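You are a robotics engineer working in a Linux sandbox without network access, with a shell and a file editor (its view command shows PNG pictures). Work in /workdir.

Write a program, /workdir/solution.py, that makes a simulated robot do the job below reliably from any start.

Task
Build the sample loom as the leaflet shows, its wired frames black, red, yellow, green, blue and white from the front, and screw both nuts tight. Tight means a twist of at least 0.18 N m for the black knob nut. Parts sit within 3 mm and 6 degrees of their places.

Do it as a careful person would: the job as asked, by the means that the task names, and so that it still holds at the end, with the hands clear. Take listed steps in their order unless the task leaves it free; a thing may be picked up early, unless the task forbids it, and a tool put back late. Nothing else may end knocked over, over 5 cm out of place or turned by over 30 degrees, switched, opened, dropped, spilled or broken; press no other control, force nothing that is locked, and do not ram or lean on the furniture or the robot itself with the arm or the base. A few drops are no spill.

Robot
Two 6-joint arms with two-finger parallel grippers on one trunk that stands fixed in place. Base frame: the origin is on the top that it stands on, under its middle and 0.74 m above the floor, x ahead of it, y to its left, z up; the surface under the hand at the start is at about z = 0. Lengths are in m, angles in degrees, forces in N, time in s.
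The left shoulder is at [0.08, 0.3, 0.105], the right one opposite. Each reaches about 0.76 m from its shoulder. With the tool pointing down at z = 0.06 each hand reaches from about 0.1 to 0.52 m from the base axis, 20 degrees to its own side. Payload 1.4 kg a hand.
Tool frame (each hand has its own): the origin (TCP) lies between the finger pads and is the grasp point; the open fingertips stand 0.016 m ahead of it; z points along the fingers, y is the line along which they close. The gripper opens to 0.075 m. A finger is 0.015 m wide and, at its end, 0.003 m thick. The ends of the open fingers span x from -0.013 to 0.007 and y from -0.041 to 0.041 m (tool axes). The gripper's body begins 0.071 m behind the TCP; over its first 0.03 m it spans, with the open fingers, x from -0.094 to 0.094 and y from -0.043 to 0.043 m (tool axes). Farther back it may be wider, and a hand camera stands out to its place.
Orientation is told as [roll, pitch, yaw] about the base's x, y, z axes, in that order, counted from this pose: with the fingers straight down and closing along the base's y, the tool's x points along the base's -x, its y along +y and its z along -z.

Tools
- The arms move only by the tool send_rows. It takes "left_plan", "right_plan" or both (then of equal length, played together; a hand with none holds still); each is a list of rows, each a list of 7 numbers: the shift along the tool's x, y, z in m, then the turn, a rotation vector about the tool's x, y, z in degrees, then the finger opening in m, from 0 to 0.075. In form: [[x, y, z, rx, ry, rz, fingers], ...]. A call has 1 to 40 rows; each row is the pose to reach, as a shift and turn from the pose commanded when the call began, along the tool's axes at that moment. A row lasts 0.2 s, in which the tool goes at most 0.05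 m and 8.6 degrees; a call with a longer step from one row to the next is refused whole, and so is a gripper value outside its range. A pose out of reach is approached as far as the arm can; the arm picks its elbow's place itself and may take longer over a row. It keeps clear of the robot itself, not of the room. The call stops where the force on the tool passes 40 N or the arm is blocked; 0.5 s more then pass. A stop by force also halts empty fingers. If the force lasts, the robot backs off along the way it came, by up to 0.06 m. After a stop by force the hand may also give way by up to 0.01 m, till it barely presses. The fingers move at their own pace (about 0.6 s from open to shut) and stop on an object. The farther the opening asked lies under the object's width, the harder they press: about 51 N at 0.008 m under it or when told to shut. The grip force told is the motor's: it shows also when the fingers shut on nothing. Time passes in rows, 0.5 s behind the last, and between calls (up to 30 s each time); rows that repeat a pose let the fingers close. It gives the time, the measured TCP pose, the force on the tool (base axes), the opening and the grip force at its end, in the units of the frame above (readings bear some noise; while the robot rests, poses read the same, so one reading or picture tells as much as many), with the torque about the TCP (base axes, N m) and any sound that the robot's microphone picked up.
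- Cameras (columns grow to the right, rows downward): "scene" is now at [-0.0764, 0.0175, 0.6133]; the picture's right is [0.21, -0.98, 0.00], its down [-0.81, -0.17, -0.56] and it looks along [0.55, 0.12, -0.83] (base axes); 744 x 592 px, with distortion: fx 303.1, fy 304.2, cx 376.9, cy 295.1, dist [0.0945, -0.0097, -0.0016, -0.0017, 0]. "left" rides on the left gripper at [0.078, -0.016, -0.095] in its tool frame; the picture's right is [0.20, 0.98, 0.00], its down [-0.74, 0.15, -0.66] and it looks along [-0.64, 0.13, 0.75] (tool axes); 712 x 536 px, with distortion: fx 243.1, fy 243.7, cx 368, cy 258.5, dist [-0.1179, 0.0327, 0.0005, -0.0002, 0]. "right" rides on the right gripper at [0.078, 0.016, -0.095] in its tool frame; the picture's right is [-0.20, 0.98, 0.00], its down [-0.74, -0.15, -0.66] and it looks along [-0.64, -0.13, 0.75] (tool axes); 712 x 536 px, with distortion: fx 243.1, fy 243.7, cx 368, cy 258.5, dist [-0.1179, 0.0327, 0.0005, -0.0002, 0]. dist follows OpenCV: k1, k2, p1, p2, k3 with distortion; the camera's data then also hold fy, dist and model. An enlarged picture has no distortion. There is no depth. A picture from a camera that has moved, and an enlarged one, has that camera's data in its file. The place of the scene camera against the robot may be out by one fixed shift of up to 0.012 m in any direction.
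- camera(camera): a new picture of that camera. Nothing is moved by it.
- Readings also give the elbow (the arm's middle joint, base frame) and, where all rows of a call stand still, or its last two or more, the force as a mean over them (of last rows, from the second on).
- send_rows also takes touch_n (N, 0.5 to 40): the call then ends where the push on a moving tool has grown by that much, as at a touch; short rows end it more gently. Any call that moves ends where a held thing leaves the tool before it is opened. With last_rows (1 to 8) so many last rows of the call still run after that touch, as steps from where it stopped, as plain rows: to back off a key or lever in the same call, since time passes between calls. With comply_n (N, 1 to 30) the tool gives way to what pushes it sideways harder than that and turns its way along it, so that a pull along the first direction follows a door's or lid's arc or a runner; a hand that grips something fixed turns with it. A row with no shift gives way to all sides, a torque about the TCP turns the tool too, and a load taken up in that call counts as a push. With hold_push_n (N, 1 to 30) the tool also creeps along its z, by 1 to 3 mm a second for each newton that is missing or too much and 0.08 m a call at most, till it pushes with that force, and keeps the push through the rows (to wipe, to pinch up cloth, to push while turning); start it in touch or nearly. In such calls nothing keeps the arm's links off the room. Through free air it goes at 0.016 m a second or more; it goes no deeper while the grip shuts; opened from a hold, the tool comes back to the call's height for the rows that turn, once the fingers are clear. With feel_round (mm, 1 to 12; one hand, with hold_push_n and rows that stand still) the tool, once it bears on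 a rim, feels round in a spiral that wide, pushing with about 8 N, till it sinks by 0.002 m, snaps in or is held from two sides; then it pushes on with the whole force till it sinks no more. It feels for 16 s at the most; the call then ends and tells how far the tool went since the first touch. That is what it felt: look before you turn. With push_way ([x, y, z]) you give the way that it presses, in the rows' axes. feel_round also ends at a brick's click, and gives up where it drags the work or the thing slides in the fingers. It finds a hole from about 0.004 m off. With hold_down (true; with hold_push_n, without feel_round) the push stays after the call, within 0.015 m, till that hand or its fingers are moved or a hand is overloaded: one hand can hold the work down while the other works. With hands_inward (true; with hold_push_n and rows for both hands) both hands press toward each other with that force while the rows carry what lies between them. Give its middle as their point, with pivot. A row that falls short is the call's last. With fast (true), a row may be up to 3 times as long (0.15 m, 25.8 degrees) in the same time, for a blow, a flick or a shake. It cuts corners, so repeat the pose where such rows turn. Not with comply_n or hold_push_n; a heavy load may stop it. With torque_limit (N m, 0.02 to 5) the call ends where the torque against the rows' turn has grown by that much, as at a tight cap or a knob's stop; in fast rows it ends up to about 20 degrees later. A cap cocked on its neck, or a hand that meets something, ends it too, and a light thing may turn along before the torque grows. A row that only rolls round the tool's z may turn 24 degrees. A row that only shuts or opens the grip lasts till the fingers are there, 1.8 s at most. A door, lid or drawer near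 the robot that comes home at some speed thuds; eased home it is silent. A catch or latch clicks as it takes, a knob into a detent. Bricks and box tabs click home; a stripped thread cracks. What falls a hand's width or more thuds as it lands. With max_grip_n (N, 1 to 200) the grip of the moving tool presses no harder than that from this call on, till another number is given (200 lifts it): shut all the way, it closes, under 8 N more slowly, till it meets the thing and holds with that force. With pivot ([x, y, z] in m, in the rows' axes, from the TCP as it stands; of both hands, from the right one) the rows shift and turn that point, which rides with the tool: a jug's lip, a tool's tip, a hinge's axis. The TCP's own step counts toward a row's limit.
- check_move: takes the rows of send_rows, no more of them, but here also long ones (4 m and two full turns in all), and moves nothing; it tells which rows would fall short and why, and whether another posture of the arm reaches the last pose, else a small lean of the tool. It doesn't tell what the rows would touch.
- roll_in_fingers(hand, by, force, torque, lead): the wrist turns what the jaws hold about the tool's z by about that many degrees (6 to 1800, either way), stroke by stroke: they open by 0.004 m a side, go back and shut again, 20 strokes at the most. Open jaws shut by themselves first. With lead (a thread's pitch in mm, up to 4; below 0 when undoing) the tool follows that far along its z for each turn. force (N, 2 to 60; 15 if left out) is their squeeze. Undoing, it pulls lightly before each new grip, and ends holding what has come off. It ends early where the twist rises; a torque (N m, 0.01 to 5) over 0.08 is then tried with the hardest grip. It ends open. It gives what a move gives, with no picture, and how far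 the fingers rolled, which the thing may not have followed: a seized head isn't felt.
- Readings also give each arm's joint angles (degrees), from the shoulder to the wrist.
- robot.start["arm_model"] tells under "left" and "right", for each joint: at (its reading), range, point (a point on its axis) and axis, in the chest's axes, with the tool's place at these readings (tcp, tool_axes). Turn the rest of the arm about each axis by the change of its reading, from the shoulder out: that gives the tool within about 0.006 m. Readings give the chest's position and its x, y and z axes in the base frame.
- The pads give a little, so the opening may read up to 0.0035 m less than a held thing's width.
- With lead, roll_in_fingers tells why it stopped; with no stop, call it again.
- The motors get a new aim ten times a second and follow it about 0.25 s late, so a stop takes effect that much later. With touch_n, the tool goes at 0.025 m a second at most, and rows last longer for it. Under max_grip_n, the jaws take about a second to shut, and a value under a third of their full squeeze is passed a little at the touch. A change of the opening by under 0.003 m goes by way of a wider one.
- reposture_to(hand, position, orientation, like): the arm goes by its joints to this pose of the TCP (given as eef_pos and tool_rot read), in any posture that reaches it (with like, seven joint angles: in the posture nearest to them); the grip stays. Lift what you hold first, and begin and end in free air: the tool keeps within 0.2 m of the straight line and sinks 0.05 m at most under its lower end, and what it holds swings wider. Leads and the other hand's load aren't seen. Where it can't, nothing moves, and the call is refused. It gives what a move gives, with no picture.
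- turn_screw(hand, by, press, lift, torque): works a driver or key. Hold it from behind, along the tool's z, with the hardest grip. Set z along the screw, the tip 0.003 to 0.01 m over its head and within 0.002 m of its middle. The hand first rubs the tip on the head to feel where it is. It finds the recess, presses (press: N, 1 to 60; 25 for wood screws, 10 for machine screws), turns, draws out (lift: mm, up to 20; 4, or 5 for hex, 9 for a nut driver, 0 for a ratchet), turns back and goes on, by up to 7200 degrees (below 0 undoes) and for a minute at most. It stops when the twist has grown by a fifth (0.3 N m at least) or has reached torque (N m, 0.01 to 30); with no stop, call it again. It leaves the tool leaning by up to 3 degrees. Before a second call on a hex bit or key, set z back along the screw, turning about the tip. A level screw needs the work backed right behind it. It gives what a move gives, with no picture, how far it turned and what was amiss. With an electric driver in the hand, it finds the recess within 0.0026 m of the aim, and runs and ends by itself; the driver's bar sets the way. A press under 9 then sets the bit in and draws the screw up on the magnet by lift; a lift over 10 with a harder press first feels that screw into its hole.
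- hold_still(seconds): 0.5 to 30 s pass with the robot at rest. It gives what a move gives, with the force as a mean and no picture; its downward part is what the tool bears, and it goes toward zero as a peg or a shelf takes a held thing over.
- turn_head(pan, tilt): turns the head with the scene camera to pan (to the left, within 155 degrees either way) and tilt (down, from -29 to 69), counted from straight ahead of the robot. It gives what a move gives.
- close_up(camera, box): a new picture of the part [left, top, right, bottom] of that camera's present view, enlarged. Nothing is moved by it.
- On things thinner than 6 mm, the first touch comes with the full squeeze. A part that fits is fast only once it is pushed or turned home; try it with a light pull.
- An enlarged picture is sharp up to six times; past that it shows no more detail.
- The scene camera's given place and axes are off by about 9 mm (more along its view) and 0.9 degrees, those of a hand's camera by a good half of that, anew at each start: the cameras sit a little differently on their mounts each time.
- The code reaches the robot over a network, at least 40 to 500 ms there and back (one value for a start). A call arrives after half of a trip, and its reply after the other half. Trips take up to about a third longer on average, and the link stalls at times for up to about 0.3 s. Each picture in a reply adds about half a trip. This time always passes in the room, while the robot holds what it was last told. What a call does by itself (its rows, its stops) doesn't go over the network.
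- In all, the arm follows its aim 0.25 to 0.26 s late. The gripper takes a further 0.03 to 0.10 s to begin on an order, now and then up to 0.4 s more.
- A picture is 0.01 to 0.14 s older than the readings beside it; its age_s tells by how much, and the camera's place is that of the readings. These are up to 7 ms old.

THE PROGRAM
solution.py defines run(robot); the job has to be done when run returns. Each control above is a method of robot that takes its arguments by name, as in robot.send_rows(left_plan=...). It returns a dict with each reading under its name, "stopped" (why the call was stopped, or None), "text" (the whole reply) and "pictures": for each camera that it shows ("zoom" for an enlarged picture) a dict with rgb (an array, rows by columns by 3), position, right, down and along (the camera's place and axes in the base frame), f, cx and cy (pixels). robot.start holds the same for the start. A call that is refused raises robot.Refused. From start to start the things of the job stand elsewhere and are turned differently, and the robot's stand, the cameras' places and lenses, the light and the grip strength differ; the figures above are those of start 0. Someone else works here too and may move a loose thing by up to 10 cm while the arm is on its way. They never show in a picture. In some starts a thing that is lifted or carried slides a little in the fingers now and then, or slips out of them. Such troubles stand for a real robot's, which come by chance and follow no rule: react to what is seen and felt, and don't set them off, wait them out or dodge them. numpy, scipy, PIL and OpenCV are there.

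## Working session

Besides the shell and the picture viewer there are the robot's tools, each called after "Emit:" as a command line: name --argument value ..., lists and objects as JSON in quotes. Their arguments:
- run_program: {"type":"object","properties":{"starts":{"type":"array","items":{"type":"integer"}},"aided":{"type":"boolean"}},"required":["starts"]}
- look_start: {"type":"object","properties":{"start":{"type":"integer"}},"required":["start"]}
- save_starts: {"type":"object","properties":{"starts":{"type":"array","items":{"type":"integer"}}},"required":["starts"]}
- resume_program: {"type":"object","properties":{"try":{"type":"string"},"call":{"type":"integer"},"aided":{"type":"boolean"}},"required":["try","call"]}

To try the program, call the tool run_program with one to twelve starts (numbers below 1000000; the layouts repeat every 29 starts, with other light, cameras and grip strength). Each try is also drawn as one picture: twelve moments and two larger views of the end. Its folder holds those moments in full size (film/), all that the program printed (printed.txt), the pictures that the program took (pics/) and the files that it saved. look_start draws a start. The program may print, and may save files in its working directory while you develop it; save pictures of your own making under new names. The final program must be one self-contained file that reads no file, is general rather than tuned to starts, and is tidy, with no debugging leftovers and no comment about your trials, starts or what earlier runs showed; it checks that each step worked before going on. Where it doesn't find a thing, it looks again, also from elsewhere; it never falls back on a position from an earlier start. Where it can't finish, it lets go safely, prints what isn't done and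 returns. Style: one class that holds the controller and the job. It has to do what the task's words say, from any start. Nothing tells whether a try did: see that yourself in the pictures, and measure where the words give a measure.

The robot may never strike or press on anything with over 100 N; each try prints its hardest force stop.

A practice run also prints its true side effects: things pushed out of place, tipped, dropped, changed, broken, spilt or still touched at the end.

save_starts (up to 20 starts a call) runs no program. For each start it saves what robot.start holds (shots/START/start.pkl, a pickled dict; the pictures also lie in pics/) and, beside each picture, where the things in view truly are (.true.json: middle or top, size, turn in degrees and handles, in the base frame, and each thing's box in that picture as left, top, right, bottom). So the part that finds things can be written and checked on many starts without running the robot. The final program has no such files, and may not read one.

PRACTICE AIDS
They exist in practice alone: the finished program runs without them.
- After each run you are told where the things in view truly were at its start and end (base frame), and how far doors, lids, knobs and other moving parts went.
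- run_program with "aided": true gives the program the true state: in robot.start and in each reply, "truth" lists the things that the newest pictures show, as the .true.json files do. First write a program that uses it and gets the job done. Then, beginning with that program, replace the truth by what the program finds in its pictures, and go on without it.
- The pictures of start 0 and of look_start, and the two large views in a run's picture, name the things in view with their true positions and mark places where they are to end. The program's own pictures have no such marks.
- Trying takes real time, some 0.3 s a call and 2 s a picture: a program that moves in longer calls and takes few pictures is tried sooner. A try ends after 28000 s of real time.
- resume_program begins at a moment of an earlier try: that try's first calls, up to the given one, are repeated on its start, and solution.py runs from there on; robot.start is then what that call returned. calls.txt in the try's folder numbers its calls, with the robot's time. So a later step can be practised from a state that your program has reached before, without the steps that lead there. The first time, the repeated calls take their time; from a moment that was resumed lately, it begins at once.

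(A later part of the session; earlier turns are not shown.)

```bash
cd /workdir; cat src/f2_paths.py src/g_robot.py
```

```text
# ---------------------------------------------------------------- paths

JOINT_LEVERS = np.array([0.4, 0.45, 0.35, 0.25, 0.22, 0.13]) * DEG


def joint_distance(a, b):
    """Roughly how far the hand travels between two postures."""
    return np.linalg.norm((a - b) * JOINT_LEVERS, axis=-1)


def joint_line(a, b, step):
    return np.linspace(a, b, int(joint_distance(a, b) / step) + 2)[1:]


def plan_path(hand, start, goal, room, rng):
    """Postures to pass on the way to the goal, as far from things as can be had; None if there is no way."""
    at_start, at_goal = room(np.array([start, goal])) - 1.5 * MM
    lifted = [joint_angles(hand, raised(forward(hand, q), h)) for q in (start, goal) for h in (0.03, 0.06, 0.1, 0.15)]
    for margin in (0.03, 0.018, 0.01, 0.005):
        def passable(a, b):
            line = joint_line(a, b, max(0.012, margin))
            needed = np.minimum(at_start + 0.2 * joint_distance(line, start), at_goal + 0.2 * joint_distance(line, goal))
            return (room(line) >= np.minimum(needed, margin)).all()

        if passable(start, goal):
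            return [goal]
        middles = start + (goal - start) * rng.uniform(-0.2, 1.2, (240, 1)).clip(0, 1)
        vias = np.vstack([lifted, middles + rng.standard_normal((240, 6)) * rng.uniform(3, 26, (240, 1))])
        vias = vias[(leeway(vias) > 1) & (forward(hand, vias)[:, 0, 3] < 0.66)]
        vias = vias[room(vias) >= np.minimum(margin, max(at_start, at_goal) + 0.005)]
        lengths = (joint_distance(start, vias)[:, None] + joint_distance(vias[:, None], vias) + joint_distance(vias, goal)
                   + 0.03 * (1 - np.eye(len(vias))))
        leaves, arrives, tries = {}, {}, 0
        for i, j in zip(*np.unravel_index(np.argsort(lengths, axis=None), lengths.shape)):
            if i not in leaves:
                leaves[i] = passable(start, vias[i])
            if leaves[i] and j not in arrives:
                arrives[j] = passable(vias[j], goal)
            if leaves[i] and arrives[j]:
                if i == j or passable(vias[i], vias[j]):
                    return [vias[i], goal] if i == j else [vias[i], vias[j], goal]
                tries += 1
            if tries > 60 or lengths[i, j] > joint_distance(start, goal) + 0.012 / margin:
                break
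    return None


def rows_between(start, poses, shift=0.046, turn=8.0):
    """The poses with as many more between them as keep each step within a row's limits."""
    rows = []
    for T in poses:
        step = gap(start, T)
        count = int(max(np.linalg.norm(step[:3]) / shift, np.linalg.norm(step[3:]) / DEG / turn)) + 1
        rows.extend(between(start, T, np.arange(1, count + 1) / count))
        start = T
    return np.array(rows)


def best_correction(lever, error):
    """The joint step that best removes a scaled error, given that each joint that moves stops a little off."""
    best, least = np.zeros(6), error @ error
    for chosen in itertools.product((0.0, 1.0), repeat=6):
        used = lever * chosen
        step = np.linalg.solve(used.T @ used + 0.3 * np.eye(6), used.T @ error)
        cost = ((error - used @ step) ** 2).sum() + ((used * STOP_SCATTER) ** 2).sum() + 0.3 * step @ step
        if cost < least and np.abs(step[np.array(chosen) > 0]).min(initial=1) > 0.05:
            best, least = step, cost
    return best


# ---------------------------------------------------------------- the controller and the job

class Setback(Exception):
    """A step did not work out as planned."""


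PARKED = np.array([112, 20, 55, 82, 0, 0])
ARM_ERRORS = np.array([[1.0, 1.0, 1.0, 2.0, 2.5, 3.5], [0, 0.4, 0.5, 1.5, 1.5, 0.5], [0.06] * 6])
BACKLASH = np.array([-0.12, 0, 0, 0, -0.05, -0.05])
ARM_RESIDUAL = spread(1.2, 0.3)
SLIDES = np.array([1, 0, 1, 0, 1, 0])
SIDE_PLAY = spread([0.35, 0.35, 0.1], [0.5, 0.06, 0.12])
KIT = ('base', 'leaflet', 'full rack', 'side', 'side', 'warp', 'cloth', 'rail', 'bar', 'bar', 'nut', 'nut', 'stand')
STEPS = ([('side', offset(y=side * GROOVE, z=16)) for side in (-1, 1)]
         + [('warp', offset(80, z=51)), ('cloth', offset(-80, z=51)), ('bar', offset(111, z=68)), ('bar', offset(-111, z=68))]
         + [(name, offset(x, z=46)) for name, x in reversed(list(zip(FRAMES, SLOTS)))]
         + [('rail', offset(z=137))] + [('nut', offset(y=side * STUD, z=151)) for side in (-1, 1)])
ENTRY = {'warp': 45, 'cloth': 45, 'bar': 20, 'rail': 24, 'nut': 12, **dict.fromkeys(FRAMES, 85)}
STROKE, PITCH, LIGHT_GRIP, TIGHT = 100, 1.25 * MM, 11, 0.36
RAISED = {'side': 3.0, 'leaflet': 3.0}
USUAL_TURNS = {'base': 15, 'full rack': 9, 'stand': 9, 'leaflet': 9, 'side': 12, 'nut': 0}
SURE = {'cloth': 0.4, 'stand': 0.42, 'bar': 0.55, 'rail': 0.55, 'nut': 0.55}


class LoomBuilder:
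    """Keeps one estimate of the arms, the cameras and the things on the table, and builds the loom with it."""

    def __init__(self, robot):
        self.robot, self.rng, self.kit = robot, np.random.default_rng(0), make_kit()
        self.cov, self.tracked, self.lenses = np.zeros((0, 0)), [], {}
        self.things = [make_body('mast', pose(), self.kit['mast'])]
        self.things += [make_body('foot', pose(place), self.kit['foot']) for place in FOOT.values()]
        self.base, self.job, self.marks, self.lost = None, None, [], []
        self.head = self.add_camera('scene', None, spread(9, 0.9))
        self.arms = [self.add_arm(hand) for hand in SIDE]
        self.sense(robot.start)

    # ------------------------------------------------------------ the estimate

    def track(self, body, cov):
        """Takes a body into the estimate, or forgets what was known of it."""
        if not len(body.slots):
            body.slots = len(self.cov) + np.arange(len(cov))
            self.cov = np.pad(self.cov, (0, len(cov)))
            self.tracked.append(body)
        self.cov[body.slots], self.cov[:, body.slots] = 0, 0
        self.cov[np.ix_(body.slots, body.slots)] = cov
        return body

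    def loosen(self, body, cov):
        self.cov[np.ix_(body.slots[-6:], body.slots[-6:])] += cov

    def fade(self, body, kept, cov):
        """Forgets a share of what was known of a body's pose."""
        slots = body.slots[-6:]
        self.cov[slots] *= np.reshape(kept, (-1, 1))
        self.cov[:, slots] *= kept
        self.loosen(body, cov)

    def accept(self, result):
        self.cov = (result.cov + result.cov.T) / 2
        for body in self.tracked:
            body.T = body.T @ nudge(body.lever @ result.step[body.slots])
        for arm in self.arms:
            fitted = arm.tool.T
            arm.errors = arm.errors + result.step[arm.tool.slots[:-6]].reshape(3, 6)
            self.pose_arm(arm)
            arm.residual = gap(forward(arm.hand, arm.joints), fitted)
            arm.tool.T = fitted

    def motion(self, body, T):
        """How a frame at T that rides on the body moves, in its own axes, with each figure of the estimate."""
        lever = np.zeros((6, len(self.cov)))
        for link in lineage(body):
            if len(link.slots):
                lever[:, link.slots] += adjoint(inverse(T) @ place_of(link)) @ link.lever
        return lever

    def doubt(self, body, other, T):
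        """The deviations of a frame at T on one body against another body."""
        lever = self.motion(body, T) - self.motion(other, T)
        return np.sqrt(np.abs(np.diag(lever @ self.cov @ lever.T)))

    def put(self, body, T, cov, parent=None):
        body.T, body.parent, body.lever = T if parent is None else inverse(place_of(parent)) @ T, parent, np.eye(6)
        self.track(body, cov)

    def put_as_seen(self, body, T, camera):
        """Sets a thing on the table where a camera shows it, and as wrong as that camera is."""
        self.put(body, T, np.zeros((6, 6)))
        sight = carry(inverse(T), place_of(camera)[None, :3, 3])[0]
        lever = np.diag([1.0, 1, 0, 0, 0, 1])
        lever[:2, 2] = -sight[:2] / sight[2]
        lever = lever @ self.motion(camera, T)
        self.cov[body.slots] = lever @ self.cov
        self.cov[:, body.slots] = self.cov @ lever.T
        self.loosen(body, spread([4, 4, RAISED.get(body.name, 0.2)], [0.15, 0.15, 2.5]))

    def add_camera(self, name, parent, cov):
        picture = self.robot.start['pictures'][name]
        T = camera_pose(picture) if parent is None else inverse(parent.T) @ camera_pose(picture)
        camera = self.track(make_body(name, T, parent=parent), cov)
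        self.lenses[name] = make_shot(picture, camera)
        return camera

    def add_arm(self, hand):
        """An arm's errors are, for each joint, an offset, a sag under its weight and a backlash."""
        T = read_pose(self.robot.start, hand)
        tool = self.track(make_body(hand, T, self.kit['palm']), np.diag(np.r_[ARM_ERRORS.ravel() ** 2, np.diag(ARM_RESIDUAL)]))
        return SimpleNamespace(
            hand=hand, tool=tool, camera=self.add_camera(hand, tool, spread([4.5, 4.5, 5.5], 0.4)),
            fingers=[make_body('finger', pose(), self.kit[hand, side], tool) for side in BOTH],
            limbs=[make_body('limb', pose(), self.kit['limb']) for _ in range(2)],
            aim=T, read=joint_angles(hand, T), way=np.zeros(6), play=JOINT_PLAY.copy(), droop=np.zeros(6),
            errors=np.array([np.zeros(6), np.zeros(6), BACKLASH]), residual=np.zeros(6),
            opening=OPEN, width=OPEN, load=None, parked=False, synced=False)

    def pose_arm(self, arm):
        causes = np.array([np.ones(6), weight_on_joints(arm.hand, arm.read), arm.way])
        arm.joints = arm.read + (arm.errors * causes).sum(0)
        points, _, T = arm_chain(arm.hand, arm.joints)
        arm.tool.T = T @ nudge(arm.residual)
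        slope = jacobian(arm.hand, arm.joints) * DEG
        arm.tool.lever = np.hstack([slope * cause for cause in causes] + [np.eye(6)])
        for finger, side in zip(arm.fingers, BOTH):
            finger.T = pose((0, side * arm.width / 2, 0))
        for limb, a, b in zip(arm.limbs, points[1:], points[2:]):
            limb.T = facing(a, b)

    def sense(self, reply):
        """Follows the arms by their readings; what the arms' errors do not explain fades as they move."""
        self.reply = reply
        for arm in self.arms:
            read = joint_angles(arm.hand, read_pose(reply, arm.hand))
            moved, arm.read, arm.width = read - arm.read, read, reply[arm.hand + '_grip_width']
            arm.way = np.clip(arm.way + moved / 0.14, -1, 1)
            kept = np.exp(-np.linalg.norm(moved) / 20)
            arm.residual = arm.residual * kept
            self.fade(arm.tool, kept, (1 - kept ** 2) * ARM_RESIDUAL)
            self.pose_arm(arm)

    def call(self, control, **arguments):
        self.sense(getattr(self.robot, control)(**arguments))
        return self.reply

    # ------------------------------------------------------------ moving

    def postures(self, arm, tools):
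        return joint_angles(arm.hand, tools @ inverse(nudge(arm.residual)))

    def obstacles(self, arm, *ignored):
        others = [body for other in self.arms if other is not arm for body in (other.tool, *other.limbs)]
        return [(body.shape, place_of(body)) for body in self.things + others
                if not any(body is b for b in (arm.load, *ignored))]

    def room(self, arm, joints, balls, obstacles):
        """How far the hand, as the balls fill it, and the forearm stay from things in each posture."""
        points, _, tools = arm_chain(arm.hand, joints)
        forearms = facing(points[:, 2], points[:, 3])
        return np.minimum(clearance(tools, balls, obstacles), clearance(forearms, FOREARM_BALLS, obstacles) + 0.005)

    def send(self, arm, poses, **options):
        """Plays poses as rows. Returns False if the arm was stopped or could not get there."""
        rows = rows_between(arm.aim, poses, *((0.13, 23.0) if options.get('fast') else ()))
        while len(rows):
            turned = np.cumsum(np.linalg.norm(gap(np.concatenate([[arm.aim], rows[:-1]]), rows)[:, 3:], axis=1))
            part, rows = np.split(rows, [min(40, np.searchsorted(turned, 170 * DEG))])
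            steps = gap(arm.aim, part)
            plan = np.c_[steps[:, :3], steps[:, 3:] / DEG, np.full(len(part), arm.opening)]
            reply = self.call('send_rows', **{arm.hand + '_plan': plan.tolist()}, **options)
            arm.aim, arm.parked = part[-1], False
            if reply['stopped'] or any('out of reach' in key for key in reply):
                arm.aim, arm.synced = read_pose(reply, arm.hand), False
                return False
        return True

    def follow(self, arm, path, free=True, **options):
        """Leads the arm through postures. Each joint is told as much more as its friction will hold it back."""
        start, last, aim = arm.read, arm.joints.copy(), joint_angles(arm.hand, arm.aim)
        behind, way, aims = aim - start - arm.droop, np.zeros(6), []
        for joints in path:
            going = np.abs(joints - last) > 0.04
            way = np.where(going, np.sign(joints - last), way)
            read = joints - (arm.errors * [np.ones(6), weight_on_joints(arm.hand, joints), way]).sum(0)
            lead = np.maximum(arm.play, np.minimum(way * behind, arm.play + 0.3) * (np.abs(read - start) < 0.5) * free)
            if not aims and len(path) > 1:
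                aims.append(np.where(going & (way * behind < 0.7 * arm.play), start + arm.droop + 0.7 * way * arm.play, aim))
            aim, last = np.where(going, read + arm.droop + way * lead, aim), np.where(going, joints, last)
            aims.append(aim)
        aims = np.clip(aims, JOINT_LOW - [2, 2, 8, 2, 2, 2], JOINT_HIGH + 2)
        arrived = self.send(arm, forward(arm.hand, aims), **options)
        if arrived and free and arm.synced:
            surplus = (aim - arm.read - arm.droop - way * arm.play) * (way * arm.way > 0.9) * (np.abs(arm.read - start) > 0.12)
            arm.play = np.clip(arm.play + 0.3 * way * surplus, 0.4 * JOINT_PLAY, 2 * JOINT_PLAY)
            arm.droop = np.clip(arm.droop + 0.2 * surplus, -JOINT_PLAY, JOINT_PLAY)
        return arrived

    def glide(self, arm, tools, pace=5.0, free=True, **options):
        """Moves the true tool along straight lines, by so many millimetres a row."""
        path = self.postures(arm, rows_between(arm.tool.T, tools, pace * MM, 0.45 * pace))
        if leeway(path).min() < min(-4, leeway(arm.joints) - 1):
            raise Setback('the way is out of reach')
        return self.follow(arm, path, free, **options)

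    def settle(self, arm, goal, focus, tolerance):
        """Brings a frame that rides on the tool to a goal, as far as the readings tell."""
        for _ in range(7):
            error = gap(arm.tool.T @ focus, goal) / tolerance
            lever = adjoint(inverse(focus)) @ jacobian(arm.hand, arm.joints) * DEG / tolerance[:, None]
            step = best_correction(lever, error)
            if np.abs(error).max() < 1 or not step.any():
                return
            if np.abs(error).max() > 8:
                self.glide(arm, [goal @ inverse(focus)], 10)
            else:
                self.follow(arm, [arm.joints + step])

    def travel(self, arm, goal):
        """Takes the arm, and what it holds, round everything else to a posture."""
        balls, obstacles = np.vstack(hand_balls(arm.camera.T, max(arm.opening, arm.width))), self.obstacles(arm)
        if arm.load is not None:
            balls = np.vstack([balls, np.c_[carry(arm.load.T, arm.load.shape.balls[:, :3]), arm.load.shape.balls[:, 3]]])
        corners = plan_path(arm.hand, arm.joints, goal, lambda q: self.room(arm, q, balls, obstacles), self.rng)
        if corners is None:
            raise Setback('no free way for the arm')
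        path, last = [], arm.joints
        for corner in corners:
            line = joint_line(last, corner, 0.03)
            path += [(last + line[0]) / 2, *line[:-1], (corner + [last, *line][-2]) / 2, corner]
            last = corner
        if not self.follow(arm, path):
            raise Setback('the arm was stopped on its way')

    def sync(self, arm):
        """Makes the pose that the robot holds as commanded known again; for free air only."""
        turn = Rotation.from_matrix(arm.aim[:3, :3] @ DOWN).as_euler('xyz', degrees=True)
        try:
            self.call('reposture_to', hand=arm.hand, position=arm.aim[:3, 3].tolist(), orientation=turn.tolist())
            arm.synced = True
        except self.robot.Refused:
            arm.synced = False

    def park(self, arm):
        if not arm.parked:
            self.travel(arm, PARKED * [SIDE[arm.hand], 1, 1, 1, 1, 1])
            if not arm.synced:
                self.sync(arm)
            arm.parked = True

    def take_up(self, arm):
        """Clears the table for one arm."""
        for other in self.arms:
            if other is not arm:
                self.park(other)
        if not arm.synced:
            self.park(arm)

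    def set_fingers(self, arm, opening, **options):
        arm.opening = float(np.clip(opening, 0, OPEN))
        self.send(arm, [arm.aim], **options)

    # ------------------------------------------------------------ looking

    def scenery(self):
        return self.things + [body for arm in self.arms for body in (arm.tool, *arm.fingers, *arm.limbs)]

    def photograph(self, camera, points, border=12):
        """An enlarged picture that takes in the points, as far as they are in view."""
        lens = self.lenses[camera.name]
        spots = np.clip(pixels(lens, points), 0, lens.size)
        low, high = spots.min(0) - border, spots.max(0) + border
        size = lens.size * np.clip(((high - low) / lens.size).max(), 0.17, 1)
        low = np.clip((low + high - size) / 2, 0, lens.size - size)
        reply = self.robot.close_up(camera=camera.name, box=np.r_[low, low + size].astype(int).tolist())
        if camera.parent is not None:
            self.loosen(camera.parent, spread(0.25, 0.06))
        self.loosen(camera, spread(0.04, 0.012))
        return make_shot(reply['pictures']['zoom'], camera)

    def see(self, shot, targets, enough=0.3):
        """Improves the estimate by a picture of the targets. Returns whether they were seen."""
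        result = fit(shot, targets, self.scenery(), self.cov, self.rng)
        if result is None or result.score < enough:
            return False
        self.accept(result)
        return True

    def find(self, body, views, any_turn=False):
        """Searches pictures, each with its centre and half size on the table, for a thing that rests there."""
        turn = 90 if any_turn and body.name != 'nut' else USUAL_TURNS.get(body.name, 90)
        rests = [offset(z=body.shape.rest / MM, yaw=yaw) for yaw in np.arange(-turn, turn + 1, 3)]
        others = [b for b in self.scenery() if b is not body]
        found = [(score, T, shot) for shot, *area in views for score, T in spot(shot, body.shape, rests, others, *area)]
        taken = [(b.shape, place_of(b)) for b in self.things if b is not body and b.name != 'stand']
        found = [entry for entry in sorted(found, key=lambda entry: -entry[0])
                 if clearance(entry[1][None], body.shape.balls, taken, False)[0] > -2.5 * MM]
        before, best = (body.T, body.parent, self.cov.copy()), None
        for score, T, shot in found[:4]:
            if best is not None and score < 0.8 * found[0][0]:
                break
            self.put_as_seen(body, T, shot.camera)
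            result = fit(shot, [body], others + [body], self.cov, self.rng, 2)
            if result is not None and result.count >= 20:
                result.score -= 2 * max(0, colour_misfit(shot, body, others, self.rng) - 0.12) * (body.name in ('cloth', 'warp'))
                if result.score > (best[1].score if best else SURE.get(body.name, 0.45)):
                    best = T, result
        if best is None:
            body.T, body.parent, self.cov = before
            return False
        body.T = best[0]
        self.accept(best[1])
        return True
```

```bash
cd /workdir; cat src/h_look.py src/i_plan.py
```

```text
    def calibrate_mounts(self):
        """Finds how each camera sits on its hand by the open fingers in the first pictures."""
        for arm in self.arms:
            self.see(self.lenses[arm.hand], arm.fingers)

    def overview(self):
        """Enlarged pictures of the whole table from the head, with both arms out of the way."""
        for arm in self.arms:
            self.park(arm)
        centres, half = [np.array([0.36, y, 0]) for y in (-0.26, 0.17, 0.6)], np.array([0.33, 0.23])
        corners = np.array([(x, y, 0) for x in BOTH for y in BOTH]) * np.r_[half + [0, 0.04], 0]
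        return [(self.photograph(self.head, centre + corners, 0), centre, half) for centre in centres]

    def look_from(self, arm, centre, turn=0.0):
        """Brings a hand's camera over a place of the table and returns a view of it, or None."""
        self.take_up(arm)
        way = centre[:2] - FOOT[arm.hand][:2]
        bearing = np.arctan2(way[1], way[0]) / DEG + turn
        tools = np.array([tool_pose(centre * [1, 1, 0] + rot('z', bearing + yaw) @ [-back, 0, z], bearing + yaw, tilt)
                          for yaw in (0, 30, -30) for back in (0.06, 0.12, 0.18, 0.24) for z in (0.19, 0.23)
                          for tilt in (0, 10, 20, 30)])
        joints, cameras = self.postures(arm, tools), tools @ arm.camera.T
        sight = unit(centre - cameras[:, :3, 3])
        aimed = (sight * (cameras @ offset(roll=14))[:, :3, 2]).sum(1)
        cost = sight[:, 2] - 3 * aimed + np.linalg.norm(centre - cameras[:, :3, 3], axis=1)
        balls = np.vstack(hand_balls(arm.camera.T, OPEN))
        cost[(leeway(joints) < 4) | (self.room(arm, joints, balls, self.obstacles(arm)) < 0.02)] = np.inf
        if np.isinf(cost.min()):
            return None
        if arm.load is None:
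            arm.opening = OPEN
        self.travel(arm, joints[cost.argmin()])
        half = np.array([0.15, 0.15])
        corners = np.array([(x, y, 0) for x in BOTH for y in BOTH]) * np.r_[half + 0.04, 0]
        return self.photograph(arm.camera, centre + corners, 0), centre * [1, 1, 0], half

    def add_thing(self, name):
        body = self.track(make_body(name, pose(), self.kit[name]), np.zeros((6, 6)))
        body.seated, body.shunned = False, []
        return body

    def search(self, views, any_turn=False):
        """Looks for the things that are lost, and takes in those that show."""
        for body in list(self.lost):
            if self.find(body, views, any_turn):
                self.lost = [b for b in self.lost if b is not body]
                self.things.append(body)
                if body.name == 'full rack':
                    self.name_frames(body, min(views, key=lambda view: np.linalg.norm(view[1] - body.T[:3, 3]))[0])

    def name_frames(self, rack, shot):
        rack.name, rack.shape = 'rack', self.kit['rack']
        places = [rack.T @ offset(x=x, z=6) for x in RACK_SLOTS]
        for name, T in zip(name_colours(np.array([top_colour(shot, T) for T in places])), places):
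            self.things.append(self.add_thing(name))
            self.put(self.things[-1], T, spread([0.4, 1.5, 0.3], [0.3, 1.2, 0.3]), rack)

    def hunt(self, wanted):
        """Looks for lost things from the head and then from the hands, until none of the wanted names is lost."""
        def missing():
            return [body for body in self.lost if body.name in wanted]

        if missing():
            views = self.overview()
            self.search(views)
            if missing():
                self.search(views, True)
        last = [body.T[:3, 3] for body in missing() if body.T[:3, 3].any()]
        hidden = [place_of(body)[:3, 3] + [0.06, 0.08, 0] for body in self.things if body.name in ('side', 'base', 'rack')]
        grid = [np.array([x, y, 0]) for y in (0.6, 0.4, 0.15, -0.15, -0.4) for x in (0.22, 0.45)]
        for centre in last + hidden + grid:
            if missing():
                view = self.look_from(self.arms[int(centre[1] < 0)], centre)
                if view is not None:
                    self.search([view], True)
        if missing():
            raise Setback('not found: ' + ', '.join(body.name for body in missing()))

    def survey(self):
        """Finds the kit, then shows the base to each hand, which tells how that arm's readings are off."""
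        self.calibrate_mounts()
        self.lost = [self.add_thing(name) for name in KIT]
        self.base = self.lost[0]
        self.marks.append(self.base)
        self.first_move()
        self.hunt(('base', 'full rack', 'side'))
        for arm in reversed(self.arms):
            for turn in (0, 25, -25):
                view = self.look_from(arm, self.base.T[:3, 3], turn)
                if view is not None and self.see(view[0], [self.base], 0.42):
                    break

    def first_move(self):
        """Lifts both hands clear of what may stand under them, before anything is known."""
        for arm in self.arms:
            if not self.glide(arm, [arm.tool.T @ offset(z=-20), tool_pose(arm.tool.T[:3, 3] + [-0.015, 0, 0.085], 0, 20)], 16):
                raise Setback('the arm cannot rise')

    def inspect(self, arm, part):
        """Takes a close look at a part that is not held. Returns whether it is where it was thought to be."""
        around = carry(place_of(part), part.shape.balls[:, :3])
        shot = self.photograph(arm.camera, self.in_view(arm.camera, around), 25)
        return self.see(shot, [part], 0.3)

    def in_view(self, camera, points):
        shown = in_picture(self.lenses[camera.name], pixels(self.lenses[camera.name], points))
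        return points[shown] if shown.any() else points

    def look_at(self, arm, part):
        """Measures a part against the loom with a hand's camera and the head's. Returns whether both showed."""
        own = carry(place_of(part), part.shape.balls[:, :3])
        near = np.vstack([carry(place_of(body), body.shape.balls[:, :3]) for body in self.marks])
        near = near[np.linalg.norm(near[:, None] - own[::3], axis=2).min(1) < 0.06]
        found = []
        for camera in (arm.camera, self.head):
            shot = self.photograph(camera, self.in_view(camera, np.vstack([own, near])))
            found.append((self.see(shot, self.marks), self.see(shot, [part])))
        return np.any(found, axis=0).all()

    def watch(self, job):
        self.expect_slip(job, 0.3)
        return self.look_at(job.arm, job.part)

    # ------------------------------------------------------------ planning

    def posture_costs(self, arm, stations, opening, obstacles):
        """What each of many ways to stand costs; a way is a tool pose in each of the stations."""
        joints = self.postures(arm, np.array(stations))
        spare = leeway(joints).min(0)
        costs = np.where(spare > 0, 0.12 * np.maximum(0, 20 - spare) + 0.3 * np.maximum(0, 7 - spare), np.inf)
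        fingers, housing = hand_balls(arm.camera.T, opening)
        for tools, postures in zip(stations, joints):
            kept = np.flatnonzero(costs < np.inf)
            if len(kept):
                wide = self.room(arm, postures[kept], housing, obstacles) / MM
                close = np.minimum(clearance(tools[kept], fingers, obstacles, False), clearance(tools[kept], fingers, []) + 0.004) / MM
                crowded = 0.08 * np.maximum(0, 14 - wide) + 0.2 * np.maximum(0, 4 - close) + 0.4 * np.maximum(0, 5 - wide)
                costs[kept] += np.where((wide > 1) & (close > -0.5), crowded, np.inf)
        return costs

    def plan(self, part, start, seat, stations):
        """The best arm and grip to take a part from the start through the stations, told from its seat; or None."""
        turns, turn_costs = symmetries(part.name)
        best = None
        for arm in self.arms:
            obstacles = [(body.shape, place_of(body)) for body in self.things if body is not part]
            for grip in make_grips(part.name, part.shape, arm.camera.T):
                held = (turns[:, None] @ grip.tools).reshape(-1, 4, 4)
                tools = start @ held
                rises = height_to_clear(tools, part.shape, start)
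                taking = self.posture_costs(arm, [tools, withdrawn(tools, rises / 2), withdrawn(tools, rises)],
                                            grip.width + 0.009, obstacles).reshape(len(turns), -1) + turn_costs[:, None]
                if np.isinf(taking.min()):
                    continue
                ways = [seat @ station @ held for station in stations]
                ways.append(withdrawn(ways[-1], height_to_clear(ways[-1], part.shape, seat) - 0.01))
                giving = self.posture_costs(arm, ways, grip.width + 0.004, obstacles) + self.blindness(arm, part, held)
                giving = giving.reshape(len(turns), -1) + turn_costs[:, None]
                costs = grip.costs + taking.min(0) + giving.min(0) + 0.2 * arm.parked
                costs += [sum(2.0 for hand, T in part.shunned if hand == arm.hand and np.abs(T - tool).max() < 0.1)
                          for tool in grip.tools]
                k = costs.argmin()
                if costs[k] < (best.cost if best else np.inf):
                    first, second = turns[taking[:, k].argmin()], turns[giving[:, k].argmin()]
                    best = SimpleNamespace(arm=arm, part=part, cost=costs[k], width=grip.width, hold=grip.tools[k],
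                                           grip=first @ grip.tools[k], turn=first @ inverse(second))
        return best

    def blindness(self, arm, part, tools):
        """A cost for the ends of a held part that the hand's camera would not see."""
        low, high = part.shape.low, part.shape.high
        ends = np.diag(np.arange(3) == np.argmax(high - low)) @ np.array([low, high]).T * 0.87
        ends = ends.T + [0, 0, low[2]]
        lens = self.lenses[arm.hand]
        spots = pixels(lens, carry(inverse(tools @ arm.camera.T), ends), pose())
        return 0.7 * (~in_picture(lens, spots, 25)).sum(1)

    def widest(self, job, tools, most):
        """How wide the fingers can open at the tool poses without coming near other things."""
        obstacles = self.obstacles(job.arm, job.part)
        for extra in np.arange(most, 0.005, -0.002):
            fingers = hand_balls(job.arm.camera.T, job.width + extra)[0]
            if min(clearance(tools, fingers, obstacles, False).min() - 0.003, clearance(tools, fingers, []).min()) > 0:
                break
        return min(OPEN, job.width + extra)
```

```bash
cd /workdir; cat src/j_job.py
```

```text
    # ------------------------------------------------------------ taking and giving

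    def lose(self, part):
        part.T, part.parent = place_of(part), None
        self.things = [body for body in self.things if body is not part]
        self.lost.append(part)

    def pick(self, job):
        arm, part = job.arm, job.part
        self.take_up(arm)
        tool = place_of(part) @ job.grip
        rise = height_to_clear(tool, part.shape, place_of(part))
        arm.opening = self.widest(job, withdrawn(np.array([tool] * 2), [0, 0.012]), 0.024)
        self.travel(arm, self.postures(arm, withdrawn(tool, rise)))
        self.loosen(part, spread([1.5, 1.5, 0.2], [0.2, 0.2, 1.5]))
        if not self.inspect(arm, part):
            self.lose(part)
            raise Setback('it is not where it was')
        focus = inverse(job.grip)
        self.settle(arm, withdrawn(place_of(part) @ job.grip, rise) @ focus, focus, sizes(2, 1.5))
        self.glide(arm, [withdrawn(place_of(part) @ job.grip, 0.003)], 8)
        if not self.inspect(arm, part):
            self.glide(arm, [withdrawn(arm.tool.T, rise)], 10)
            self.lose(part)
            raise Setback('it is not between the fingers')
        self.settle(arm, place_of(part), focus, sizes(1, 0.8))
        before = inverse(arm.tool.T) @ place_of(part)
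        self.set_fingers(arm, 0)
        if not -0.005 < arm.width - job.width < 0.003:
            self.set_fingers(arm, job.width + 0.012)
            self.glide(arm, [withdrawn(arm.tool.T, rise)], 10)
            raise Setback('the fingers did not close on it')
        slip = gap(pose(), before @ job.grip) * SLIDES
        self.put(part, arm.tool.T @ nudge(slip) @ focus, spread([1.5, 0.3, 1.5], [0.5, 2, 0.5]), arm.tool)
        self.job, arm.load, part.lever = job, part, adjoint(job.grip)
        self.glide(arm, [raised(arm.tool.T, 0.03)], 6)
        self.check_load(job)

    def check_load(self, job):
        """Makes sure that the part is still in the hand, and finds how it sits there."""
        arm, part = job.arm, job.part
        if arm.width < job.width - 0.006:
            raise Setback('it slipped out of the fingers')
        shot = self.photograph(arm.camera, self.in_view(arm.camera, carry(place_of(part), part.shape.balls[:, :3])), 25)
        for doubt in (0.5, 2.5, 6):
            self.expect_slip(job, doubt)
            if self.see(shot, [part], 0.35):
                return

    def seat_of(self, job):
        """Where the part belongs; what lies across the side frames goes by where these really stand."""
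        if job.part.name in ('side', 'rail', 'nut'):
            return self.base.T @ job.seat
        x, _, z = job.seat[:3, 3]
        right, left = sorted((carry(side.T, np.array([(x, 0, z - 0.016)]))[0] for side in self.marks[1:3]), key=lambda p: p[1])
        middle = np.r_[(left + right)[:2] / 2, z]
        return self.base.T @ pose(middle, rot('z', np.arctan2(right[0] - left[0], left[1] - right[1]) / DEG))

    def error(self, job, station):
        """The step from where the held part is to a station."""
        return gap(place_of(job.part) @ job.turn, self.seat_of(job) @ station)

    def tool_at(self, job, station):
        return self.seat_of(job) @ station @ inverse(job.part.T @ job.turn)

    def line_up(self, job, station, tolerance, focus=pose()):
        """Looks and corrects until the held part is at a station, judged at a point of the part."""
        for _ in range(4):
            if not self.watch(job):
                raise Setback('the part does not show against the loom')
            before, goal = job.arm.read, self.seat_of(job) @ station @ focus
            if (np.abs(gap(place_of(job.part) @ job.turn @ focus, goal)) > tolerance).any():
                self.settle(job.arm, goal, job.part.T @ job.turn @ focus, 0.85 * tolerance)
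            if joint_distance(job.arm.read, before) < 0.003:
                return

    def slide(self, job, stations, pace=3.0):
        """Leads the held part through stations where it may touch the loom."""
        self.glide(job.arm, [self.tool_at(job, station) for station in stations], pace, False)
        self.measure(job)

    def measure(self, job):
        self.expect_shifts(job)
        if not self.watch(job):
            self.expect_shifts(job, 3)
            self.watch(job)

    def expect_slip(self, job, slip):
        """A held part can slide and turn between the pads; every other way they bring it back to the middle."""
        kept = 0.6 + 0.4 * SLIDES
        job.part.T = nudge(gap(pose(), job.part.T @ job.grip) * kept) @ inverse(job.grip)
        self.fade(job.part, kept, spread([slip, 0.25, slip], [0.4, 1.6 * slip, 0.4]))

    def expect_shifts(self, job, scale=1):
        """Touching may have shifted the base, the side frames in their grooves and the part in the fingers."""
        self.loosen(self.base, spread([scale, scale, 0], [0, 0, 0.3 * scale]))
        self.loosen(job.arm.tool, spread(0.5, 0.1))
        self.expect_slip(job, 0.8 * scale)
        for side in self.marks[1:3]:
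            self.put(side, self.base.T @ offset(y=np.sign(side.T[1, 3]) * GROOVE, z=16), SIDE_PLAY, self.base)

    def stations(self, name, seat):
        """The poses, told from its seat, that a part's way has to allow for."""
        if name == 'side':
            lean = 7 * np.sign(seat[1, 3])
            return [offset(z=32, roll=lean), offset(z=15, roll=lean), offset()]
        if name == 'nut':
            return [offset(z=28, yaw=STROKE / 2), offset(z=12, yaw=STROKE / 2), offset(z=6), offset(yaw=-STROKE / 2)]
        return [offset(z=ENTRY[name] + 14), offset(z=ENTRY[name] / 2), offset()]

    def lower_side(self, job):
        """One corner goes into the groove first and is slid against its walls; the rest follows it down."""
        out, end = np.sign(job.seat[1, 3]), self.far_end(job, 0)
        corner = offset(x=124 * end, y=-6 * out)

        def station(back, aside, z, roll, pitch):
            return corner @ offset(-back * end, aside * out, z, roll * out, pitch * end) @ inverse(corner)

        self.line_up(job, station(3, 3, 14, 7, 4), sizes([1, 0.7, 1.5], [1.2, 0.7, 0.3]))
        self.slide(job, [station(3, 3, 6, 7, 4), station(3, -2, 5, 7, 4), station(3, -1, -1, 3, 4),
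                         station(-2.5, -0.5, -1, 2, 4)], 2)
        self.slide(job, [station(-1.5, 0, -1, 1, 2), station(-0.5, 0, -2, 0, 0)])

    def descend(self, job, stations):
        """Goes down through stations in short moves, and gives up as soon as the readings show the part held up."""
        for station in stations:
            self.glide(job.arm, [self.tool_at(job, station)], 4, False)
            if self.error(job, station)[2] < -0.0055:
                break
        self.measure(job)

    def lower_beam(self, job):
        self.line_up(job, offset(z=ENTRY[job.part.name] + 3), sizes([0.7, 1, 1.5], [1, 6, 0.4]))
        self.descend(job, [offset(z=z) for z in (37, 27, 18, 10, -1.5)])

    def lower_across(self, job):
        """One end goes into its notch first and is moved up to its side frame, which leaves room for the other."""
        entry, end = ENTRY[job.part.name], self.far_end(job, 1)
        self.line_up(job, offset(y=-3 * end, z=entry + 8, roll=-3 * end), sizes([0.7, 1.2, 1.5], [0.8, 1.2, 0.4]))
        inward = -0.8 * np.sign(job.seat[0, 3]) * (job.part.name in ('black', 'white'))
        inside = offset(inward / 2, 0.7 * end, entry - 12)
        self.slide(job, [offset(y=-3 * end, z=entry - 0.5, roll=-3 * end), offset(y=1.3 * end, z=entry - 1, roll=-3 * end), inside], 2)
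        if self.shortfall(job) > inside[2, 3] + 0.006:
            raise Setback('it did not enter the notches')
        self.descend(job, [offset(inward * (z > 40), z=z) for z in (57, 45, 30, 14, -1.5) if z < entry - 18])

    def lower_rail(self, job):
        """One hole goes over its stud first; the other follows as the rail is brought level."""
        end = self.far_end(job, 1)
        hole = offset(y=STUD * end)

        def station(z, roll):
            return hole @ offset(z=z, roll=-roll * end) @ inverse(hole)

        self.line_up(job, station(26.5, 2.5), sizes([0.45, 0.45, 1], [0.6, 1.5, 0.25]), hole)
        self.slide(job, [station(18.5, 2.5)], 2)
        if (inverse(self.seat_of(job)) @ place_of(job.part) @ job.turn @ hole)[2, 3] > 0.0225:
            raise Setback('the first hole missed its stud')
        self.line_up(job, station(18, 2.5), sizes([0.45, 1.5, 1.2], [0.8, 1.5, 0.4]), inverse(hole))
        self.descend(job, [station(15, 0.3), station(7, 0), offset(z=-1.5)])

    def far_end(self, job, axis):
        """The end of the part, along an axis of the base, that the hand's camera looks toward."""
        return 1 if place_of(job.arm.camera)[:3, 2] @ self.base.T[:3, axis] > 0 else -1

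    def shortfall(self, job):
        """How far the higher end of the part is above its seat."""
        T = inverse(self.seat_of(job)) @ place_of(job.part) @ job.turn
        return T[2, 3] + (abs(T[2, 0]) * 0.124 if job.part.name == 'side' else abs(T[2, 1]) * min(0.071, job.part.shape.high[1]))

    def lower_nut(self, job):
        """The nut is set on the stud and turned under a light push, which lets it find the thread."""
        self.line_up(job, offset(z=16, yaw=STROKE / 2), sizes([0.5, 0.5, 1], [1, 1, 5]))
        self.glide(job.arm, [self.tool_at(job, offset(z=z, yaw=STROKE / 2)) for z in (11, 6)], 2, False)
        self.slide(job, [offset(z=5.5, yaw=yaw) for yaw in np.linspace(STROKE / 2, -STROKE / 2, 11)], 9)

    def release(self, job):
        arm, part = job.arm, job.part
        rise = height_to_clear(arm.tool.T, part.shape, place_of(part)) - 0.008
        self.set_fingers(arm, self.widest(job, withdrawn(np.array([arm.tool.T] * 2), [0, 0.012]), 0.016))
        arm.load = self.job = None
        self.put(part, place_of(part), spread(1.5, 1.2), self.base)
        if part.name != 'nut':
            self.glide(arm, [withdrawn(arm.tool.T, rise)], 6, False)

    def confirm(self, job):
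        """Looks at a part that was let go, and takes it as fitted if it lies in its seat."""
        part = job.part
        self.loosen(self.base, spread([1, 1, 0], [0, 0, 0.3]))
        self.look_at(job.arm, part)
        error = self.error(job, pose()) * [1, 1, 1, 1, part.name not in ('warp', 'cloth'), 1]
        if (np.abs(error) > sizes([2.5, 4, 2.5], 4)).any():
            raise Setback('it does not lie in its seat')
        part.seated = True
        self.put(part, self.seat_of(job), SIDE_PLAY, self.base)
        if part.name in ('side', 'rail'):
            self.marks.append(part)

    # ------------------------------------------------------------ screwing

    def turn_to(self, job, start, end, push=0.0, free=False):
        """Swings the tool round a nut that is on its stud."""
        axis = place_of(job.part)[:3, 3]
        yaws = np.linspace(start, end, int(abs(end - start) / 7.4) + 2)[1:]
        tools = [pose(axis, self.base.T[:3, :3]) @ offset(z=-push, yaw=yaw) @ job.hold for yaw in yaws]
        if not self.glide(job.arm, tools, 22, free):
            raise Setback('the hand was stopped at the nut')

    def twist(self, job):
        """The torque with which the nut holds against the hand, as the motors feel it."""
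        hand = job.arm.hand
        lever = job.arm.tool.T[:3, 3] - place_of(job.part)[:3, 3]
        return (self.reply[hand + '_ft_torque'] + np.cross(lever, self.reply[hand + '_wrist_force']))[2]

    def nut_height(self, job):
        return job.part.T[2, 3] - job.seat[2, 3]

    def tighten(self, job):
        """Turns the nut in small steps with the full grip. Returns the yaw reached and whether it is tight."""
        self.set_fingers(job.arm, 0, max_grip_n=200)
        yaw, firm = STROKE / 2, 0
        while firm < 2 and yaw > 0:
            self.turn_to(job, yaw, yaw - 2.5, 1.5)
            yaw -= 2.5
            twist = self.twist(job)
            firm += twist > TIGHT
            if twist < TIGHT / 2 and yaw <= STROKE / 2 - 5 and not firm:
                break
        return yaw, firm >= 2

    def screw_down(self, job):
        """Runs the nut down in strokes, with a grip so light that it slips when the nut meets the rail."""
        arm, nut, heights = job.arm, job.part, []
        self.put(nut, self.base.T @ raised(job.seat, self.nut_height(job)), spread([0.15, 0.15, 1], 0.3), self.base)
        for stroke in range(60):
            self.turn_to(job, -STROKE / 2, STROKE / 2, free=True)
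            if stroke % 2 == 0:
                self.loosen(self.base, spread([0.5, 0.5, 0], [0, 0, 0.3]))
                self.look_at(arm, nut)
                heights.append(self.nut_height(job))
            yaw, tight = self.tighten(job) if self.nut_height(job) < 0.0018 else (STROKE / 2, False)
            if not tight:
                self.set_fingers(arm, 0, max_grip_n=LIGHT_GRIP)
                self.turn_to(job, yaw, -STROKE / 2, 0.5 if stroke > 2 else 2)
            self.set_fingers(arm, job.width + 0.014, max_grip_n=200)
            if tight:
                nut.seated = True
                self.glide(arm, [withdrawn(arm.tool.T, 0.035)], 6, False)
                return
            if len(heights) > 4 and heights[-5] - heights[-1] < 0.0008:
                break
            nut.T = raised(nut.T, -min(PITCH * STROKE / 360, max(0, self.nut_height(job))))
            self.loosen(nut, spread([0, 0, 0.3], 0))
        raise Setback('the nut does not run down')

    # ------------------------------------------------------------ the job

    def fetch(self, name, seat):
        self.hunt((name,))
        jobs = [self.plan(part, place_of(part), self.base.T @ seat, self.stations(name, seat))
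                for part in self.things if part.name == name and not part.seated]
        if not any(jobs):
            raise Setback('no grip reaches both the part and its place')
        job = min(filter(None, jobs), key=lambda job: job.cost)
        job.seat, job.tries = seat, 0
        self.pick(job)

    def fit_part(self, name, seat):
        if self.job is None:
            self.fetch(name, seat)
        job = self.job
        self.hunt(('base',))
        self.travel(job.arm, self.postures(job.arm, self.tool_at(job, self.stations(name, seat)[0])))
        self.check_load(job)
        self.expect_shifts(job)
        job.tries += 1
        {'side': self.lower_side, 'warp': self.lower_beam, 'cloth': self.lower_beam, 'rail': self.lower_rail,
         'nut': self.lower_nut}.get(name, self.lower_across)(job)
        if self.shortfall(job) > (0.0105 if name == 'nut' else 0.003):
            raise Setback('it does not go down')
        self.release(job)
        (self.screw_down if name == 'nut' else self.confirm)(job)

    def recover(self):
        """After a setback, takes a held part up out of the loom, or an empty hand away from what it was at."""
        job = self.job
        if job is None:
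            return
        if job.arm.width < job.width - 0.006:
            job.arm.load = self.job = None
            self.lose(job.part)
            return
        top = self.stations(job.part.name, job.seat)[0]
        error = self.error(job, top)
        if np.linalg.norm(error[:2]) < 0.03 and error[2] > 0:
            self.glide(job.arm, [raised(job.arm.tool.T, error[2])], 5, False)

    def build(self, steps):
        for name, seat in steps:
            for attempt in range(8):
                try:
                    self.fit_part(name, seat)
                    break
                except Setback as trouble:
                    print(f'{name}: {trouble}')
                    self.recover()
            else:
                raise Setback(f'{name} is not fitted')
```

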